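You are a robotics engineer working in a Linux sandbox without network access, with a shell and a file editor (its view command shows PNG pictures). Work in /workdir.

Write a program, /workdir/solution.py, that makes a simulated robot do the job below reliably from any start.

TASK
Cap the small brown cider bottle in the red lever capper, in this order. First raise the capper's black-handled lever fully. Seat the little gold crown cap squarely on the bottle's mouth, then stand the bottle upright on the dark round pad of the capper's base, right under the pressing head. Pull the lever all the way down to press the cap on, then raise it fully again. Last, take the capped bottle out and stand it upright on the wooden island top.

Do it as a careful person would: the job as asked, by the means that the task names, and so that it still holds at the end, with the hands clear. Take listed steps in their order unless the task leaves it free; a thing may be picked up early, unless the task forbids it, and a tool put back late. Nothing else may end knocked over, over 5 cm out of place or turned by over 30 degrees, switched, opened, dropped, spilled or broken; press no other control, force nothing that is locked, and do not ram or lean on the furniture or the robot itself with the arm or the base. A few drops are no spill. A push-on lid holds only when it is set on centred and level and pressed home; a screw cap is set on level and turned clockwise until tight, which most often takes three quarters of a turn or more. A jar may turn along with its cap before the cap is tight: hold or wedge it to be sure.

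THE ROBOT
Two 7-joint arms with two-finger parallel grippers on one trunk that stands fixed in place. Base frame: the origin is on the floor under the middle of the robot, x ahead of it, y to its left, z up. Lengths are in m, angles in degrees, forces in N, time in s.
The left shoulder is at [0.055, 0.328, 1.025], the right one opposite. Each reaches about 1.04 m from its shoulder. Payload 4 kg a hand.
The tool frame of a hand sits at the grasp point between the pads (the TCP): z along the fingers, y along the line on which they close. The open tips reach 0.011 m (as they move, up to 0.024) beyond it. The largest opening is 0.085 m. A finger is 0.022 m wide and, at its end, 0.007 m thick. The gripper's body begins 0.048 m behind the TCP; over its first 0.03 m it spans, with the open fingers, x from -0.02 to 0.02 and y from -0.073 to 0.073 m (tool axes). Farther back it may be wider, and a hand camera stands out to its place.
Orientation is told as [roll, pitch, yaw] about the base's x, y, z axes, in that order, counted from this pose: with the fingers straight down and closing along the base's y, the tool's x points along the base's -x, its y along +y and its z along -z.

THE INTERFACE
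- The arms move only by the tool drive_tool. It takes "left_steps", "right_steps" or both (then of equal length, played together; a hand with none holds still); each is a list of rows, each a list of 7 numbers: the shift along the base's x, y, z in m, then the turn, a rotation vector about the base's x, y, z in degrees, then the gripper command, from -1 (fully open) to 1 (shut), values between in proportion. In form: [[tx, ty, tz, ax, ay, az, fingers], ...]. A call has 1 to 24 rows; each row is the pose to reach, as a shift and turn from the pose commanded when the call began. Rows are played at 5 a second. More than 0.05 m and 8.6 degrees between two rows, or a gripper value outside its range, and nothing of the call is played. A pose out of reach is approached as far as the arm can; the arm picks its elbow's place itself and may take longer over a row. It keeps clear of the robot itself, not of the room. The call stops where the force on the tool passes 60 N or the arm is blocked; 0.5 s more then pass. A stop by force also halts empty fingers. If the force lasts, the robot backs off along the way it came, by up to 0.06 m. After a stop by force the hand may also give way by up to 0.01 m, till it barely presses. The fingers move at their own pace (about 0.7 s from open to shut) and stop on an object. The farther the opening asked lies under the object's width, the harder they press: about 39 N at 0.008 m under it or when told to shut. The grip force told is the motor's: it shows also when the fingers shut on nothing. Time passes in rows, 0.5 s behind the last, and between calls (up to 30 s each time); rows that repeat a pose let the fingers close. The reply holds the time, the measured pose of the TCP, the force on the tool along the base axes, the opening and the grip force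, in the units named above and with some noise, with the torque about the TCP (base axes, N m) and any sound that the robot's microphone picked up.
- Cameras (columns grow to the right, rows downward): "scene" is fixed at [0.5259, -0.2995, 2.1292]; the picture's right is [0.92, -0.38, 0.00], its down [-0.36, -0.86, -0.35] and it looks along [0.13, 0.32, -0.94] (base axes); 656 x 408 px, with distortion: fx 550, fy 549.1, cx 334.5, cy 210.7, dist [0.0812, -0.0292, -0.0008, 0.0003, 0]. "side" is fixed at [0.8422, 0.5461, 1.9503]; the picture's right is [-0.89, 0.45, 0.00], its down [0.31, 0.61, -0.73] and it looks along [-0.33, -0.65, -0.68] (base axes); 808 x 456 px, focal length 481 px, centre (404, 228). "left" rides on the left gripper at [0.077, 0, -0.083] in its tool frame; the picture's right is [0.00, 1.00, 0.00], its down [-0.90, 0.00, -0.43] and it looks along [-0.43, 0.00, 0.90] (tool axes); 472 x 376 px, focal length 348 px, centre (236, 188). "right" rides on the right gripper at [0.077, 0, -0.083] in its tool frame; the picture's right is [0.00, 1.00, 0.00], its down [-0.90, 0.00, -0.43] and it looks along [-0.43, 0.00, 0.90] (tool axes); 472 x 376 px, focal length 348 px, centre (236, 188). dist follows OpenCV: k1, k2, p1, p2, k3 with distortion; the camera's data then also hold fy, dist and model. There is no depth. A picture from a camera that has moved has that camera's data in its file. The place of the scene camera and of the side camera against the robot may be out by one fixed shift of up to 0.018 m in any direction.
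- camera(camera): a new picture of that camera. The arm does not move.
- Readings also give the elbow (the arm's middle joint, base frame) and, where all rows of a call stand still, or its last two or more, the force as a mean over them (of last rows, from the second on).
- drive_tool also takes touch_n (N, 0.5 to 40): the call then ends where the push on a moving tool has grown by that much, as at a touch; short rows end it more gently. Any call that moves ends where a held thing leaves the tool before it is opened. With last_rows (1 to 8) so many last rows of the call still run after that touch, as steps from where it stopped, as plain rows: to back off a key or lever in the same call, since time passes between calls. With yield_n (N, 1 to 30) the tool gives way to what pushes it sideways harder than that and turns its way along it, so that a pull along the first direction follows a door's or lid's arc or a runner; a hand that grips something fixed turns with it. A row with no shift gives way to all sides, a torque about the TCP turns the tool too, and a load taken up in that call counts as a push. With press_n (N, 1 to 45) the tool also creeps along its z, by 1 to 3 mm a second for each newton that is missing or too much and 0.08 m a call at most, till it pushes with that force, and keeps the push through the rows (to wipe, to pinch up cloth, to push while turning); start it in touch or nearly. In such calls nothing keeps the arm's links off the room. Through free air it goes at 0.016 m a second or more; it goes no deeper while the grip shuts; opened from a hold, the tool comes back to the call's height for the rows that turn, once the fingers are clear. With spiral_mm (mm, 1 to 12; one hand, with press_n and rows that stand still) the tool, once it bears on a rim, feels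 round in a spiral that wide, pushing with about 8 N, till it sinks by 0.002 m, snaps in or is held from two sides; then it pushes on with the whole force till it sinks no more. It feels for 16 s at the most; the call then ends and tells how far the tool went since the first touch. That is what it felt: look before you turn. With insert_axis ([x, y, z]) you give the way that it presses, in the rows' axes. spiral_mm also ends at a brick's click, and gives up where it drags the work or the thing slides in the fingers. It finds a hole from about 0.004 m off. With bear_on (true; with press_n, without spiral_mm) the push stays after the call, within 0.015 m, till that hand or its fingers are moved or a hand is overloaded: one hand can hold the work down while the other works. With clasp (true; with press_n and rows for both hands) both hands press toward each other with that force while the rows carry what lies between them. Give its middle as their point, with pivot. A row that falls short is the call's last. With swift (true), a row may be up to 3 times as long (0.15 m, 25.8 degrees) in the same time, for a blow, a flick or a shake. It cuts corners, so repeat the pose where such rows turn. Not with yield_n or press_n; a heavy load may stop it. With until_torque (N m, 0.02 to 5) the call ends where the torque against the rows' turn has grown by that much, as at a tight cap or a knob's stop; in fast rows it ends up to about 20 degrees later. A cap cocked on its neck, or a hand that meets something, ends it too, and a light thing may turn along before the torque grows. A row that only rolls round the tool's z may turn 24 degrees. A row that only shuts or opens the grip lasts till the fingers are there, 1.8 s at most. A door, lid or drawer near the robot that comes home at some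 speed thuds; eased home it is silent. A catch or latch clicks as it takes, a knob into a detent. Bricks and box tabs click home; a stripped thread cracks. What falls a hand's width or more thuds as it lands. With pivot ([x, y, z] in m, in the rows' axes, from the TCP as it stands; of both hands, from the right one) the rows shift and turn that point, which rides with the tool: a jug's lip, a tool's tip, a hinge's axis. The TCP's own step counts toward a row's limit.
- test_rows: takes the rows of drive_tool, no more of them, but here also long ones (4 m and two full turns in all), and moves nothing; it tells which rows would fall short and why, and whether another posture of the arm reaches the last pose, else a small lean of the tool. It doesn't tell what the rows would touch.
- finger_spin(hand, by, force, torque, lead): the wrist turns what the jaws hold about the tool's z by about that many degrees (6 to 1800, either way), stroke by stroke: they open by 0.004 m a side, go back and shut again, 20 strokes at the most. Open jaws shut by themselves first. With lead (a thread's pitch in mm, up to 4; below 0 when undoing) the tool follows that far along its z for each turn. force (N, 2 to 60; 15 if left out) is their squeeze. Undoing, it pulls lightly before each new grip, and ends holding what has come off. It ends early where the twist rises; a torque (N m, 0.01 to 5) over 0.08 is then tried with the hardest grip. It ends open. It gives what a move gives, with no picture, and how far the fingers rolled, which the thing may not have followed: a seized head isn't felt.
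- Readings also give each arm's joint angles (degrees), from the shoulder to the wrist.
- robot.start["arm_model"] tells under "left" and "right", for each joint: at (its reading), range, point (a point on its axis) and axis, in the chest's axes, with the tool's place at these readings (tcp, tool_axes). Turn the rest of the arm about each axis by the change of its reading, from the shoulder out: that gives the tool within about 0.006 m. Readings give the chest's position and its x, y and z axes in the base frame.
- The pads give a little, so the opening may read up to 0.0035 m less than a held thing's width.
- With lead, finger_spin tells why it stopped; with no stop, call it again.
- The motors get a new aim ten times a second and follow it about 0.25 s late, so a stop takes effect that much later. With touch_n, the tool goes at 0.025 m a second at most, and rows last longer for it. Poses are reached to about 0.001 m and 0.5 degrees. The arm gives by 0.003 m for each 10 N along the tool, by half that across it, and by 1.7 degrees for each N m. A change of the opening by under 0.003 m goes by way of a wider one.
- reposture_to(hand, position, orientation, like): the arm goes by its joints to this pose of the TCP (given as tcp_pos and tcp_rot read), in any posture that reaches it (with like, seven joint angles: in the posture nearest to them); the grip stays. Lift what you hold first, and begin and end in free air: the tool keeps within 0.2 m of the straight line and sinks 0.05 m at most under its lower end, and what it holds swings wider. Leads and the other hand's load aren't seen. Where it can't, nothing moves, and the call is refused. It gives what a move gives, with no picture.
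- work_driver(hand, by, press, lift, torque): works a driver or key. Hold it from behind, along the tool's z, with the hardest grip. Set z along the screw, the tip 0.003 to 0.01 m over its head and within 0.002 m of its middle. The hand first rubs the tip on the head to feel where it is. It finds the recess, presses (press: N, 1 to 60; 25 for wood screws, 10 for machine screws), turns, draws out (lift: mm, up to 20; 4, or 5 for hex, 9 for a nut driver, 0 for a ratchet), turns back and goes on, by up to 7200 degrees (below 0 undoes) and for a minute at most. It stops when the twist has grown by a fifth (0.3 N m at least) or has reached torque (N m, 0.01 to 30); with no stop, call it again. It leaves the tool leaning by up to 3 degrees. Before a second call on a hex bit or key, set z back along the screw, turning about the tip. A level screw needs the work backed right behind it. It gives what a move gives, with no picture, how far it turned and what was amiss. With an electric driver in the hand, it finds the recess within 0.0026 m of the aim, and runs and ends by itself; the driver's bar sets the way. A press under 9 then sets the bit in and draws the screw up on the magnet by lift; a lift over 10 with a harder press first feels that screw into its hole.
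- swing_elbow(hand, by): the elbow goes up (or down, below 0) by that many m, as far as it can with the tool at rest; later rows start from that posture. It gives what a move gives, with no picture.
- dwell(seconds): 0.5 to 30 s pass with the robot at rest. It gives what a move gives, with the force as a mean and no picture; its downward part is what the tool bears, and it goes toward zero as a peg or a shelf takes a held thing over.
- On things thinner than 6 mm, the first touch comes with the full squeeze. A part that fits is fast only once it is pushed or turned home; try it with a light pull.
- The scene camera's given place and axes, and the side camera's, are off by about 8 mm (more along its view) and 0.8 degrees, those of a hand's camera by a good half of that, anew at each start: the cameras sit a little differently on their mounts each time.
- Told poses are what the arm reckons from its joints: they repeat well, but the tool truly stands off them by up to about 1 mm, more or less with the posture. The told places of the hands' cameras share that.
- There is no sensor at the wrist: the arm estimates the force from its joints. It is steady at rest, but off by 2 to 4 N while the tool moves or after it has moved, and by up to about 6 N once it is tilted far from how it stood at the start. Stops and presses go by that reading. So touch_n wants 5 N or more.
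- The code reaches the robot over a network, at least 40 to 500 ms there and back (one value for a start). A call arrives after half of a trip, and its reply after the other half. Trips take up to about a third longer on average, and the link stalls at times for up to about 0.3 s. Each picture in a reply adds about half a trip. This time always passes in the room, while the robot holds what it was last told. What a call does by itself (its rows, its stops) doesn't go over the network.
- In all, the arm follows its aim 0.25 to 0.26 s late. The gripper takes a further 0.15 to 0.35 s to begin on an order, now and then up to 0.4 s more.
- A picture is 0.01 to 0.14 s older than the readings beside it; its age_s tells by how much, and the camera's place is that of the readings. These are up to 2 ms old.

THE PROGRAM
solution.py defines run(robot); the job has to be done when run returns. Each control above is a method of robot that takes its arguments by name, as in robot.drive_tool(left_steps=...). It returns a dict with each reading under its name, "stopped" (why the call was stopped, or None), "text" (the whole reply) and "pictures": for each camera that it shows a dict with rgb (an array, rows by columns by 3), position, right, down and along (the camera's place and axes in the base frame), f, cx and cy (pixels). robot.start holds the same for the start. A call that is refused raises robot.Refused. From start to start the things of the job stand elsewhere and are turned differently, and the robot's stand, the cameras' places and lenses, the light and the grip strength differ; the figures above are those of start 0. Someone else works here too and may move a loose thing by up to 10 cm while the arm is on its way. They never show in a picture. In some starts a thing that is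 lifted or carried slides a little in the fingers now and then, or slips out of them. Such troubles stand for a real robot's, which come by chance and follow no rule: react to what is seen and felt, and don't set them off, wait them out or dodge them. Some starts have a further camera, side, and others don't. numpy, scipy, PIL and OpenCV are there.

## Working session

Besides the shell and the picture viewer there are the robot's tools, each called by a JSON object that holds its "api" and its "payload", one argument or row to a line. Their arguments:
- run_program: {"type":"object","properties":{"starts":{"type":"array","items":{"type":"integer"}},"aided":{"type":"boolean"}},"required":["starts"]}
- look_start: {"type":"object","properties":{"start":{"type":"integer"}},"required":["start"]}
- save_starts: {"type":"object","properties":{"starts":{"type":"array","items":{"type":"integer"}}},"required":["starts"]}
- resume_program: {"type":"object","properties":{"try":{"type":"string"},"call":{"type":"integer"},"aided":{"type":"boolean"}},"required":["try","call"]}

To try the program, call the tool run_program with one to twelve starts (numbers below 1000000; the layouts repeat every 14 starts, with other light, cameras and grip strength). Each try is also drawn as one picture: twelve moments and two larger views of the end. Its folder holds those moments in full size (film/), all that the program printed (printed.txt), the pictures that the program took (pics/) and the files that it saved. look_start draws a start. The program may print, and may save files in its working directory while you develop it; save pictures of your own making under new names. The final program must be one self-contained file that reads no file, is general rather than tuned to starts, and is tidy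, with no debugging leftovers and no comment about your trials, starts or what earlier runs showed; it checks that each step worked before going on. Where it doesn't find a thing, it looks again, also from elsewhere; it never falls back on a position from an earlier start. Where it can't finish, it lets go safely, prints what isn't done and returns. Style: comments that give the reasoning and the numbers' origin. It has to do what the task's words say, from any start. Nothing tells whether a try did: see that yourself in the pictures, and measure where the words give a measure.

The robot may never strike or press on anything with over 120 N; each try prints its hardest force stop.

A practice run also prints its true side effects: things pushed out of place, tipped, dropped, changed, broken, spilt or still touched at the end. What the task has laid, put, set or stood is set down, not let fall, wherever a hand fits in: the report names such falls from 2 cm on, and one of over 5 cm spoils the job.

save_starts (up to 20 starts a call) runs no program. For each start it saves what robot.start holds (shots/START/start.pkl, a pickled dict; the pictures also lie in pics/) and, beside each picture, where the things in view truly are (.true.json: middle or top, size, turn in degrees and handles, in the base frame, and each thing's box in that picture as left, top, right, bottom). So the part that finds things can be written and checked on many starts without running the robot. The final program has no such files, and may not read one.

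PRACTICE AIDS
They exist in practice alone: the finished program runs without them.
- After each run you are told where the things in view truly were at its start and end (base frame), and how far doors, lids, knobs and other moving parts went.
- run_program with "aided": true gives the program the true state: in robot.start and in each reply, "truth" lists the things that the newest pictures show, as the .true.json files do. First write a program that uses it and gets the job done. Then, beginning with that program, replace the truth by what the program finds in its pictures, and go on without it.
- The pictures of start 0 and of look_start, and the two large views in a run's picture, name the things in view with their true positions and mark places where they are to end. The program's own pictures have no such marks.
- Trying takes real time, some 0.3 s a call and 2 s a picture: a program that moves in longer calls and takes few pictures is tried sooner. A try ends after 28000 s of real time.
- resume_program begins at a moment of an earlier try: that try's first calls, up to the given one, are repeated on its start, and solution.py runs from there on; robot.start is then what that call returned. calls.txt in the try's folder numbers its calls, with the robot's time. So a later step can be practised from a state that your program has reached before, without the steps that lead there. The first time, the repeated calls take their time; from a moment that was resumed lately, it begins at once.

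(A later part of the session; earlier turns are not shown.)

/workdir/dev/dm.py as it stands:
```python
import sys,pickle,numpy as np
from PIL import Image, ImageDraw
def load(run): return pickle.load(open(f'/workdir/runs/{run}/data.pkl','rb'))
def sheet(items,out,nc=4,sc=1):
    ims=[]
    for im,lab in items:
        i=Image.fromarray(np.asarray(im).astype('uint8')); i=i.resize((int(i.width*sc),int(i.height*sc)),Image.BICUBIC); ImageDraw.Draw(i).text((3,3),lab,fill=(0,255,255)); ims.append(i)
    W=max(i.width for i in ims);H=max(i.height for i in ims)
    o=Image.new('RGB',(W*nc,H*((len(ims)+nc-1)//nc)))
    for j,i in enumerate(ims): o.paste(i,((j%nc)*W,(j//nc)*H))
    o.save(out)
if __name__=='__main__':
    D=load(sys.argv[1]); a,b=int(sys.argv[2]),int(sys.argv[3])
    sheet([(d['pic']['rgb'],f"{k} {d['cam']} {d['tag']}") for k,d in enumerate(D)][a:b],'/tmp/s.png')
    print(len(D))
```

```bash
cd /workdir; for r in 109 119 122; do echo == $r; cut -c1-170 runs/012_start$r/log.txt | awk '{$3="";print}' | grep -v -E "near[123]|_held" ; done
```

```text
== 109
survey r  [ 0.46 -0.27 1.31] F [ 2.4 -2.6 1.4] w 0.0851 J [20, -27, 14, 109, -13, 34, 21] E [-0.12 -0.4 1.4 ] err [-0.5 -0.1 0.4] 0.3
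survey l  [0.47 0.27 1.3 ] F [ 1.7 -0.9 -1.9] w 0.0851 J [15, -18, 9, 94, -5, 54, 11] E [-0.06 0.37 1.42] err [ 0.2 -0.4 0.2] 0.2
RU r  [ 0.52 -0.27 1.42] F [ 5.1 -2.5 -0.8] w 0.0851 J [56, -24, 38, 128, -1, -40, 17] E [-0.03 -0.47 1.41] err [ 0.1 -0.2 0.4] 0.0
lever_pre r  [0.618 0.011 1.127] F [ 3.4 -2.1 1. ] w 0.0851 J [70, 33, 50, 125, 3, -58, 66] E [ 0.15 -0.11 1.37] err [-0. 0.5 -0.1] 0.3
top r  [ 0.694 -0.196 1.409] F [6.3 0.3 0.9] w 0.0292 J [49, 18, 35, 105, -25, -59, 6] E [ 0.15 -0.23 1.42] err [0. 1.1 0.3] 0.4
lever_top r  [ 0.608 -0.19 1.363] F [ 5.6 -2.4 -1.5] w 0.0851 J [56, 13, 32, 122, -29, -74, 9] E [ 0.12 -0.25 1.43] err [-0.3 0.1 -0.2] 0.2
park r  [ 0.521 -0.419 1.36 ] F [ 6.3 -3.9 0.1] w 0.0851 J [44, -22, 39, 134, -17, -47, 30] E [-0.05 -0.44 1.42] err [ 0.7 1.1 -0.1] 0.0
survey* l  [0.47 0.27 1.3 ] F [ 1.7 -0.9 -1.9] w 0.0851 J [15, -18, 9, 94, -5, 54, 11] E [-0.06 0.37 1.42] err [ 0.2 -0.4 0.2] 0.2
cap_far l  [ 0.519 -0.017 1.026] F [0.4 1.2 0. ] w 0.0405 J [31, 22, -13, 89, 16, 46, -26] E [0.2 0.25 1.41] err [ 0.1 -1. 0.4] 0.2
cap_near l  [ 0.517 -0.017 0.925] F [ 0.5 0.8 -0.4] w 0.0405 J [34, 28, -9, 99, 22, 30, -33] E [0.23 0.22 1.4 ] err [-0.5 -0.9 -0.1] 0.2
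table l  [ 0.545 -0.029 0.884] F [0.2 0.2 2.9] w 0.0405 J [35, 35, -7, 96, 23, 26, -33] E [0.26 0.2 1.37] err [ 0. -0.3 1.7] 0.2
cap_at l  [ 0.545 -0.029 0.885] F [ 1.1 -0.3 -1. ] w 0.0405 J [35, 35, -7, 96, 23, 26, -33] E [0.26 0.2 1.37] err [-0.3 -0.1 -0.5] 0.2
mouth_far l  [0.558 0.272 1.186] F [1.7 0.2 0.8] w 0.0304 J [-9, 10, -11, 76, -9, 72, 24] E [0.13 0.35 1.44] err [-0.8 -0.2 0.8] 0.3
mouth_near l  [0.558 0.272 1.146] F [ 1.7 -0.9 -0.4] w 0.0304 J [-9, 10, -11, 83, -9, 64, 26] E [0.13 0.35 1.44] err [-0.1 0. 0.1] 0.2
seat l  [0.591 0.257 1.126] F [0.6 1. 2.5] w 0.0304 J [-6, 14, -11, 81, -7, 62, 23] E [0.16 0.35 1.43] err [ 0. -0.3 2.3] 0.3
seated l  [0.559 0.272 1.15 ] F [ 1.5 0.4 -1.5] w 0.0504 J [-8, 9, -11, 83, -8, 65, 25] E [0.13 0.34 1.44] err [-0.3 0. -0.2] 0.3
survey4 l  [0.47 0.27 1.3 ] F [ 1.3 -0.1 0.2] w 0.0851 J [-12, -17, -6, 94, -21, 57, 24] E [-0.06 0.31 1.43] err [0.2 0.1 0.2] 0.2
pad r  [ 0.54 -0.084 1.201] F [ 3.5 -4.2 1.1] w 0.0851 J [58, 14, -1, 114, -83, -69, 53] E [ 0.12 -0.25 1.43] err [ 0.8 -1.3 0.8] 0.1
in_far r  [0.484 0.137 1.2 ] F [5.5 0.2 0.7] w 0.0851 J [26, 12, -26, 117, -9, -31, 12] E [ 0.14 -0.3 1.44] err [-0.3 -1.2 0.3] 0.1
in_near0 r  [0.519 0.175 1.05 ] F [ 2.9 -0.9 2.2] w 0.0851 J [32, 36, -23, 119, -5, -56, 16] E [ 0.28 -0.2 1.36] err [ 0.3 -0.5 0.4] 0.1
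in_over r  [ 0.694 -0.11 0.995] F [ 3.7 -3.5 -5.4] w 0.0616 J [32, 46, -10, 110, -53, -72, 24] E [ 0.32 -0.18 1.32] err [ 0.7 -0.2 0.1] 0.2
in_over l  [0.47 0.27 1.3 ] F [ 1.3 -0.1 0.2] w 0.0851 J [-12, -17, -6, 94, -21, 57, 24] E [-0.06 0.31 1.43] err [0.2 0.1 0.2] 0.2
down r  [ 0.693 -0.11 0.981] F [ 4. -4.7 2.2] w 0.0616 J [33, 48, -10, 110, -53, -73, 23] E [ 0.32 -0.17 1.31] err [ 0.3 -0.7 3.6] 0.2
in_after r  [ 0.589 -0.092 1.069] F [ 5.1 -3.4 1.2] w 0.0851 J [41, 32, -15, 120, -67, -77, 30] E [ 0.23 -0.19 1.38] err [ 0.3 -0.8 -0.7] 0.2
in_after2 r  [ 0.539 -0.082 1.2 ] F [ 5.1 -3. -0.1] w 0.0851 J [44, 15, -19, 113, -82, -73, 54] E [ 0.14 -0.26 1.43] err [-0.2 0.2 0.1] 0.3
lever_top r  [ 0.609 -0.191 1.363] F [ 3.9 -0.5 -0.2] w 0.0851 J [25, 12, -4, 121, -29, -78, 17] E [ 0.14 -0.3 1.44] err [ 0.6 -0.5 -0.5] 0.2
press r  [0.696 0.052 1.149] F [ 6.6 1.5 23.9] w 0.034 J [41, 33, 12, 107, -4, -50, 87] E [ 0.24 -0.18 1.38] err [ 1.1 1.3 26.1] 2.9
pressing l  [0.47 0.27 1.3 ] F [ 1.3 -0.1 0.2] w 0.0851 J [-12, -17, -6, 94, -21, 57, 24] E [-0.06 0.31 1.43] err [0.2 0.1 0.2] 0.2
top r  [ 0.695 -0.196 1.409] F [ 4.9 -0.3 -1.3] w 0.0297 J [21, 17, -2, 104, -25, -64, 18] E [ 0.17 -0.29 1.43] err [0.3 0.7 0.4] 0.4
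lever_top2 r  [ 0.609 -0.19 1.363] F [ 4.3 -4. -0.3] w 0.0851 J [25, 12, -5, 121, -29, -78, 18] E [ 0.14 -0.3 1.44] err [ 0.3 0.1 -0. ] 0.3
out_far r  [ 0.539 -0.082 1.2 ] F [ 4.7 -4.7 0.8] w 0.0851 J [45, 15, -18, 113, -82, -74, 54] E [ 0.14 -0.26 1.43] err [-0.3 0.6 -0.2] 0.3
out_near0 r  [ 0.59 -0.092 1.07 ] F [ 4.5 -4.1 0.4] w 0.0851 J [41, 32, -15, 120, -67, -77, 31] E [ 0.23 -0.19 1.38] err [ 0.8 -0.1 0.2] 0.3
out_over r  [0.59 0.252 0.995] F [ 3.9 -1.8 -4.1] w 0.0616 J [36, 50, -19, 99, -4, -50, 17] E [ 0.33 -0.15 1.3 ] err [ 0. -0.7 0. ] 0.4
out_over l  [0.47 0.27 1.3 ] F [ 1.3 -0.1 0.2] w 0.0851 J [-12, -17, -6, 94, -21, 57, 24] E [-0.06 0.31 1.43] err [0.2 0.1 0.2] 0.2
down r  [0.591 0.253 0.96 ] F [ 3.4 -1.1 0.7] w 0.0616 J [36, 55, -19, 99, -3, -54, 17] E [ 0.34 -0.13 1.27] err [0.4 0.2 3.1] 0.3
out_after r  [0.518 0.174 1.05 ] F [4.4 0. 1. ] w 0.0851 J [33, 36, -21, 119, -6, -56, 15] E [ 0.27 -0.2 1.37] err [-0.2 -0.8 -0.1] 0.3
out_after2 r  [0.484 0.138 1.199] F [4. 0.1 1.4] w 0.0851 J [29, 12, -23, 117, -9, -31, 12] E [ 0.14 -0.29 1.44] err [-0.2 0.1 -1.1] 0.3
park r  [ 0.52 -0.42 1.36] F [ 5. -3.1 -0.6] w 0.0851 J [6, -15, 14, 134, -1, -45, 5] E [-0.05 -0.35 1.43] err [ 0.1 -0.4 -0.2] 0.4
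end l  [0.47 0.27 1.3 ] F [ 1.3 -0.1 0.2] w 0.0851 J [-12, -17, -6, 94, -21, 57, 24] E [-0.06 0.31 1.43] err [0.2 0.1 0.2] 0.2
== 119
survey r  [ 0.46 -0.27 1.31] F [ 2.2 -4.6 1.5] w 0.0851 J [20, -27, 14, 109, -12, 34, 20] E [-0.12 -0.4 1.4 ] err [-0.2 0. -0.2] 0.2
survey l  [0.47 0.27 1.3 ] F [-2.5 0.6 -0.7] w 0.0851 J [15, -18, 9, 94, -6, 54, 11] E [-0.06 0.37 1.43] err [-0.1 0. -0.4] 0.2
RU r  [ 0.52 -0.27 1.421] F [ 5.5 -4.9 0.8] w 0.0851 J [56, -24, 38, 128, -2, -40, 17] E [-0.03 -0.47 1.41] err [-0.3 0.2 0.7] 0.2
lever_pre r  [0.783 0.06 1.127] F [ 2.8 -4.9 0.9] w 0.0851 J [61, 53, 59, 92, 14, -45, 38] E [ 0.23 -0.04 1.27] err [ 0.2 -0.8 0.7] 0.2
top r  [ 0.859 -0.146 1.408] F [ 3.5 -5.6 -0.2] w 0.0296 J [41, 42, 41, 70, -34, -41, 0] E [ 0.28 -0.15 1.33] err [ 0. 0.7 -0.2] 0.4
lever_top r  [ 0.773 -0.14 1.364] F [ 4.5 -6.9 2.4] w 0.0851 J [50, 35, 41, 92, -32, -55, -1] E [ 0.22 -0.14 1.37] err [-0.4 0.2 0.8] 0.1
park r  [ 0.521 -0.42 1.36 ] F [ 3.9 -6.3 3.3] w 0.0851 J [49, -24, 42, 135, -19, -49, 33] E [-0.04 -0.46 1.41] err [0.7 0.4 0.1] 0.4
survey* l  [0.47 0.27 1.3 ] F [-2.5 0.6 -0.7] w 0.0851 J [15, -18, 9, 94, -6, 54, 11] E [-0.06 0.37 1.43] err [-0.1 0. -0.4] 0.2
cap_far l  [0.614 0.022 1.026] F [-0.1 -0.1 -0.3] w 0.0395 J [25, 30, -11, 77, 14, 50, -20] E [0.25 0.25 1.39] err [ 0. -0.5 0.3] 0.2
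cap_near l  [0.613 0.023 0.926] F [-2.4 -1.2 0.5] w 0.0401 J [26, 35, -8, 87, 17, 35, -24] E [0.28 0.23 1.37] err [0.2 0.1 0.5] 0.2
table l  [0.642 0.013 0.885] F [-1.7 -0.9 4.6] w 0.0401 J [27, 41, -7, 84, 18, 32, -24] E [0.31 0.21 1.34] err [ 0.5 -0.4 2.3] 0.1
cap_at l  [0.642 0.012 0.886] F [-1. 0.8 0.2] w 0.0395 J [27, 41, -7, 83, 17, 32, -24] E [0.31 0.21 1.34] err [ 0.6 -0.6 -0.4] 0.1
mouth_far l  [0.609 0.277 1.186] F [-0.1 -0.7 -1.4] w 0.03 J [-8, 16, -13, 67, -3, 73, 16] E [0.17 0.35 1.43] err [-0. -0.9 0.4] 0.2
mouth_near l  [0.61 0.277 1.146] F [-0.3 -0.2 0.6] w 0.03 J [-8, 16, -13, 75, -4, 65, 17] E [0.17 0.35 1.43] err [ 0.5 -0.6 -0.2] 0.1
seat l  [0.643 0.267 1.126] F [-0.4 0.3 3.6] w 0.03 J [-6, 21, -13, 72, -2, 63, 15] E [0.21 0.35 1.42] err [ 0.5 -0. 2.3] 0.1
seated l  [0.609 0.279 1.15 ] F [ 0.2 -1.5 -0.6] w 0.05 J [-8, 16, -13, 74, -4, 66, 17] E [0.17 0.35 1.43] err [ 0. 0. -0.6] 0.2
survey4 l  [0.47 0.27 1.299] F [-0.3 -0.7 -2.8] w 0.0851 J [-13, -17, -7, 94, -21, 57, 25] E [-0.06 0.31 1.43] err [ 0.3 0.5 -0.6] 0.1
pad r  [ 0.704 -0.033 1.201] F [ 4.2 -3.8 -0.4] w 0.0851 J [59, 31, 21, 88, -87, -47, 61] E [ 0.18 -0.15 1.39] err [-0.5 -0.8 1.1] 0.1
in_far r  [0.533 0.152 1.2 ] F [ 1.8 -3.5 0.3] w 0.0851 J [29, 17, -21, 110, -10, -29, 14] E [ 0.17 -0.28 1.43] err [0.4 0.2 0.1] 0.1
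in_near0 r  [0.568 0.188 1.05 ] F [ 0.7 -1. -1.7] w 0.0851 J [32, 39, -19, 111, -5, -51, 15] E [ 0.29 -0.19 1.35] err [0.3 0.6 0. ] 0.1
in_over r  [ 0.858 -0.058 0.996] F [ 3.8 -4.5 -4.7] w 0.0608 J [32, 58, -1, 73, -60, -51, 42] E [ 0.36 -0.14 1.25] err [-0.4 1. 0.9] 0.0
in_over l  [0.47 0.27 1.299] F [-0.3 -0.7 -2.8] w 0.0851 J [-13, -17, -7, 94, -21, 57, 25] E [-0.06 0.31 1.43] err [ 0.3 0.5 -0.6] 0.1
down r  [ 0.858 -0.059 0.98 ] F [ 3.4 -3.8 0.3] w 0.0608 J [33, 60, -1, 73, -60, -52, 40] E [ 0.37 -0.14 1.24] err [0. 0.3 3.1] 0.1
in_after r  [ 0.753 -0.041 1.07 ] F [ 3.4 -4.4 2.9] w 0.0851 J [39, 44, -4, 90, -66, -59, 44] E [ 0.29 -0.15 1.33] err [-0.6 -0.1 -0.4] 0.1
in_after2 r  [ 0.704 -0.032 1.201] F [ 4.4 -3.2 1.4] w 0.0851 J [42, 30, -6, 87, -79, -58, 62] E [ 0.22 -0.19 1.39] err [-0.3 0. 0.7] 0.1
lever_top r  [ 0.773 -0.14 1.364] F [ 4.9 -5.3 1.5] w 0.0851 J [26, 31, 2, 91, -27, -65, 18] E [ 0.26 -0.24 1.39] err [-0.3 -0.2 0.5] 0.2
press r  [0.86 0.102 1.152] F [ 7.7 -4.4 21.1] w 0.0312 J [40, 51, 24, 69, 6, -30, 68] E [ 0.32 -0.12 1.29] err [ 0.2 0.7 29.2] 2.4
pressing l  [0.47 0.27 1.299] F [-0.3 -0.7 -2.8] w 0.0851 J [-13, -17, -7, 94, -21, 57, 25] E [-0.06 0.31 1.43] err [ 0.3 0.5 -0.6] 0.1
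top r  [ 0.859 -0.146 1.41 ] F [ 4.2 -3.8 3.1] w 0.0293 J [22, 38, 3, 68, -29, -49, 22] E [ 0.3 -0.24 1.36] err [-0.1 0.9 1.4] 0.1
lever_top2 r  [ 0.773 -0.14 1.364] F [ 4.3 -7.1 2.7] w 0.0851 J [26, 31, 2, 91, -28, -65, 18] E [ 0.26 -0.24 1.38] err [-0.7 0.2 0.7] 0.2
out_far r  [ 0.706 -0.033 1.2 ] F [ 4.3 -5.3 2.5] w 0.0851 J [42, 30, -6, 87, -78, -58, 62] E [ 0.22 -0.19 1.39] err [ 1.1 -1.2 0.5] 0.2
out_near0 r  [ 0.754 -0.04 1.071] F [ 5.1 -5.9 1.6] w 0.0851 J [39, 44, -3, 89, -66, -58, 43] E [ 0.29 -0.15 1.33] err [ 0.1 -0.2 0.6] 0.2
out_over r  [0.643 0.261 0.995] F [ 2.2 -4.9 -6. ] w 0.0608 J [36, 53, -16, 90, -3, -44, 15] E [ 0.34 -0.14 1.28] err [ 0.6 -0.8 -0.4] 0.2
out_over l  [0.47 0.27 1.299] F [-0.3 -0.7 -2.8] w 0.0851 J [-13, -17, -7, 94, -21, 57, 25] E [-0.06 0.31 1.43] err [ 0.3 0.5 -0.6] 0.1
down r  [0.642 0.262 0.96 ] F [ 1.8 -3.2 1.4] w 0.0608 J [36, 57, -16, 90, -2, -48, 14] E [ 0.35 -0.13 1.26] err [0.1 0.1 3.3] 0.0
out_after r  [0.567 0.186 1.049] F [ 2.1 -3.5 -0.1] w 0.0851 J [33, 39, -18, 111, -5, -51, 13] E [ 0.28 -0.19 1.36] err [-0.1 -1. -0.6] 0.1
out_after2 r  [0.532 0.151 1.2 ] F [ 1.3 -2.8 1.2] w 0.0851 J [31, 17, -19, 110, -9, -29, 13] E [ 0.17 -0.27 1.43] err [-0.2 -0.3 -0.2] 0.1
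park r  [ 0.52 -0.42 1.36] F [ 2.8 -4.3 2.7] w 0.0851 J [9, -16, 17, 134, -3, -44, 7] E [-0.05 -0.35 1.43] err [-0.2 -0.4 0. ] 0.2
end l  [0.47 0.27 1.299] F [-0.3 -0.7 -2.8] w 0.0851 J [-13, -17, -7, 94, -21, 57, 25] E [-0.06 0.31 1.43] err [ 0.3 0.5 -0.6] 0.1
== 122
survey r  [ 0.46 -0.27 1.31] F [-0.2 -1.2 4. ] w 0.0851 J [19, -27, 14, 109, -13, 34, 21] E [-0.12 -0.4 1.4 ] err [-0.4 0.2 -0.3] 0.2
survey l  [0.47 0.27 1.3 ] F [-2.1 0.3 0. ] w 0.0851 J [16, -18, 10, 94, -5, 54, 10] E [-0.06 0.37 1.42] err [-0.3 -0.4 0.1] 0.1
RU r  [ 0.52 -0.27 1.42] F [ 1.2 -2.8 4.9] w 0.0851 J [56, -25, 38, 128, -1, -39, 17] E [-0.03 -0.48 1.41] err [-0.3 -0.4 0.2] 0.3
lever_pre r  [ 0.65 -0.102 1.126] F [-0.3 1.5 3.9] w 0.0851 J [60, 38, 65, 128, 25, -74, 47] E [ 0.2 -0.1 1.35] err [-0.2 -0. -0.3] 0.2
top r  [ 0.727 -0.308 1.409] F [-0.9 0.4 5.5] w 0.0296 J [39, 21, 45, 105, -7, -57, -17] E [ 0.18 -0.24 1.42] err [0. 1. 0.2] 0.3
lever_top r  [ 0.642 -0.302 1.364] F [ 1.2 -0.9 8.7] w 0.0851 J [45, 14, 44, 123, -9, -70, -10] E [ 0.14 -0.26 1.43] err [-0.1 -0.3 0.2] 0.2
park r  [ 0.519 -0.42 1.36 ] F [ 1.7 -2.2 3.6] w 0.0851 J [41, -22, 37, 135, -15, -47, 28] E [-0.05 -0.43 1.42] err [-0.6 0.1 -0.3] 0.1
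survey* l  [0.47 0.27 1.3 ] F [-2.1 0.3 0. ] w 0.0851 J [16, -18, 10, 94, -5, 54, 10] E [-0.06 0.37 1.42] err [-0.3 -0.4 0.1] 0.1
cap_far l  [ 0.6 -0.093 1.026] F [-0.1 -0.1 -0.6] w 0.0403 J [33, 37, -16, 64, 20, 57, -26] E [0.28 0.2 1.36] err [-0.5 0.2 0.6] 0.3
cap_near l  [ 0.601 -0.092 0.926] F [-1.9 -0.1 1.5] w 0.0403 J [34, 42, -13, 75, 23, 42, -30] E [0.29 0.18 1.34] err [0.7 0. 0.6] 0.3
table l  [ 0.627 -0.106 0.883] F [ 0.6 -1.1 1.2] w 0.0403 J [34, 48, -12, 70, 24, 40, -30] E [0.32 0.16 1.31] err [-0.4 -0. 0.6] 0.3
cap_at l  [ 0.627 -0.106 0.885] F [ 0. -0.8 -0.1] w 0.0403 J [34, 48, -12, 70, 23, 40, -30] E [0.32 0.16 1.31] err [-0.5 -0. 0.5] 0.3
mouth_far l  [0.597 0.146 1.184] F [-0.8 -0.7 -0.2] w 0.0296 J [4, 18, -19, 65, 4, 72, 4] E [0.19 0.33 1.42] err [-0.1 -0.4 -0.2] 0.3
mouth_near l  [0.597 0.146 1.144] F [-1. -0.1 0.7] w 0.0296 J [4, 18, -19, 73, 4, 65, 4] E [0.19 0.33 1.42] err [ 0.2 -0.4 -0.2] 0.3
seat l  [0.628 0.132 1.125] F [ 0.3 -0.6 4.9] w 0.0296 J [4, 23, -21, 70, 7, 63, 2] E [0.22 0.32 1.41] err [-0.1 -0.6 2.8] 0.4
seated l  [0.596 0.147 1.149] F [0.1 0. 0. ] w 0.0505 J [2, 18, -21, 72, 5, 66, 4] E [0.19 0.33 1.42] err [ 0.1 -0.7 -0.3] 0.2
survey4 l  [0.47 0.27 1.3 ] F [-1.8 0.1 0.1] w 0.0851 J [-10, -17, -5, 94, -20, 56, 23] E [-0.06 0.31 1.43] err [ 0. -0.4 0.4] 0.2
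pad r  [ 0.572 -0.195 1.2 ] F [ 1.5 -1. 7. ] w 0.0851 J [46, 6, 5, 124, -70, -56, 46] E [ 0.09 -0.3 1.44] err [-0.2 -0.4 0. ] 0.2
in_far r  [0.505 0.03 1.2 ] F [1.8 1.6 3.9] w 0.0851 J [40, 3, 1, 127, -1, -32, 1] E [ 0.08 -0.32 1.45] err [-0.4 -0.8 0. ] 0.2
in_near0 r  [0.545 0.062 1.05 ] F [1.1 0.4 4.9] w 0.0851 J [38, 30, -2, 130, -1, -62, 2] E [ 0.23 -0.21 1.39] err [-0.3 0.6 0.3] 0.2
in_over r  [ 0.726 -0.221 0.994] F [ 1.3 -1. -1.2] w 0.0612 J [31, 43, 10, 116, -37, -61, 7] E [ 0.31 -0.19 1.33] err [ 0.1 0.2 -0.7] 0.3
in_over l  [0.47 0.27 1.3 ] F [-1.8 0.1 0.1] w 0.0851 J [-10, -17, -5, 94, -20, 56, 23] E [-0.06 0.31 1.43] err [ 0. -0.4 0.4] 0.2
down r  [ 0.726 -0.221 0.98 ] F [1.3 0.5 6.6] w 0.0612 J [31, 45, 10, 116, -37, -63, 6] E [ 0.32 -0.18 1.32] err [-0.1 0.3 3.3] 0.1
in_after r  [ 0.621 -0.203 1.07 ] F [ 2.9 -0.6 3.2] w 0.0851 J [41, 27, 8, 130, -49, -63, 15] E [ 0.21 -0.21 1.4 ] err [-0.5 0.2 -0.2] 0.2
in_after2 r  [ 0.572 -0.194 1.2 ] F [ 1.3 -1. 4.6] w 0.0851 J [48, 5, 7, 124, -70, -55, 47] E [ 0.09 -0.3 1.44] err [-0.2 0.5 0.2] 0.2
lever_top r  [ 0.641 -0.302 1.364] F [ 1.3 -1.5 7. ] w 0.0851 J [25, 12, 20, 123, -10, -72, -3] E [ 0.14 -0.3 1.44] err [-0.8 0.3 0.2] 0.2
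press r  [ 0.728 -0.06 1.149] F [ 3.2 1.9 30.3] w 0.0334 J [42, 34, 35, 111, 18, -58, 61] E [ 0.24 -0.17 1.37] err [ 0.6 1.5 25.6] 2.7
pressing l  [0.47 0.27 1.3 ] F [-1.8 0.1 0.1] w 0.0851 J [-10, -17, -5, 94, -20, 56, 23] E [-0.06 0.31 1.43] err [ 0. -0.4 0.4] 0.2
top r  [ 0.727 -0.308 1.41 ] F [0.9 0.3 4.1] w 0.03 J [20, 18, 20, 104, -8, -58, -6] E [ 0.18 -0.29 1.43] err [-0.1 0.8 1.2] 0.3
lever_top2 r  [ 0.641 -0.303 1.363] F [ 0.8 -1.8 6.5] w 0.0851 J [23, 12, 18, 123, -9, -72, -3] E [ 0.14 -0.3 1.44] err [-0.4 -0.5 0.1] 0.2
out_far r  [ 0.572 -0.194 1.2 ] F [2.5 0.6 4.6] w 0.0851 J [45, 6, 4, 124, -70, -56, 46] E [ 0.09 -0.3 1.44] err [-0.4 0.6 -0.1] 0.4
out_near0 r  [ 0.621 -0.204 1.07 ] F [ 1.4 -1. 5.4] w 0.0851 J [41, 27, 8, 130, -49, -63, 15] E [ 0.21 -0.21 1.4 ] err [-0.5 -0.7 -0.2] 0.3
out_over r  [0.628 0.127 0.995] F [ 0.1 1.9 -1.5] w 0.0612 J [39, 45, 0, 112, -1, -58, 0] E [ 0.29 -0.15 1.33] err [ 0.2 -0.3 -0.1] 0.3
out_over l  [0.47 0.27 1.3 ] F [-1.8 0.1 0.1] w 0.0851 J [-10, -17, -5, 94, -20, 56, 23] E [-0.06 0.31 1.43] err [ 0. -0.4 0.4] 0.2
down r  [0.628 0.128 0.96 ] F [0.7 0.6 4.6] w 0.0612 J [39, 49, 0, 112, -1, -63, 1] E [ 0.31 -0.13 1.3 ] err [-0.1 -0. 3.1] 0.3
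out_after r  [0.545 0.061 1.049] F [ 1.1 -0.5 5.2] w 0.0851 J [38, 30, -2, 130, -1, -63, 1] E [ 0.23 -0.2 1.39] err [-0.2 -0.1 -0.6] 0.3
out_after2 r  [0.506 0.03 1.2 ] F [3.2 1.4 5.4] w 0.0851 J [37, 4, -3, 126, -2, -32, 2] E [ 0.08 -0.32 1.45] err [ 0.4 0.1 -0.1] 0.2
park r  [ 0.52 -0.42 1.36] F [ 1.7 -1.4 6.7] w 0.0851 J [19, -17, 24, 134, -6, -44, 13] E [-0.05 -0.38 1.43] err [ 0.5 -0.3 0.1] 0.1
end l  [0.47 0.27 1.3 ] F [-1.8 0.1 0.1] w 0.0851 J [-10, -17, -5, 94, -20, 56, 23] E [-0.06 0.31 1.43] err [ 0. -0.4 0.4] 0.2
```

```bash
cd /workdir; python dev/dm.py 012_start109 2 22; cp /tmp/s.png /tmp/s1.png;  python dev/dm.py 012_start109 22 42; cp /tmp/s.png /tmp/s2.png
```

```text
41
41
```

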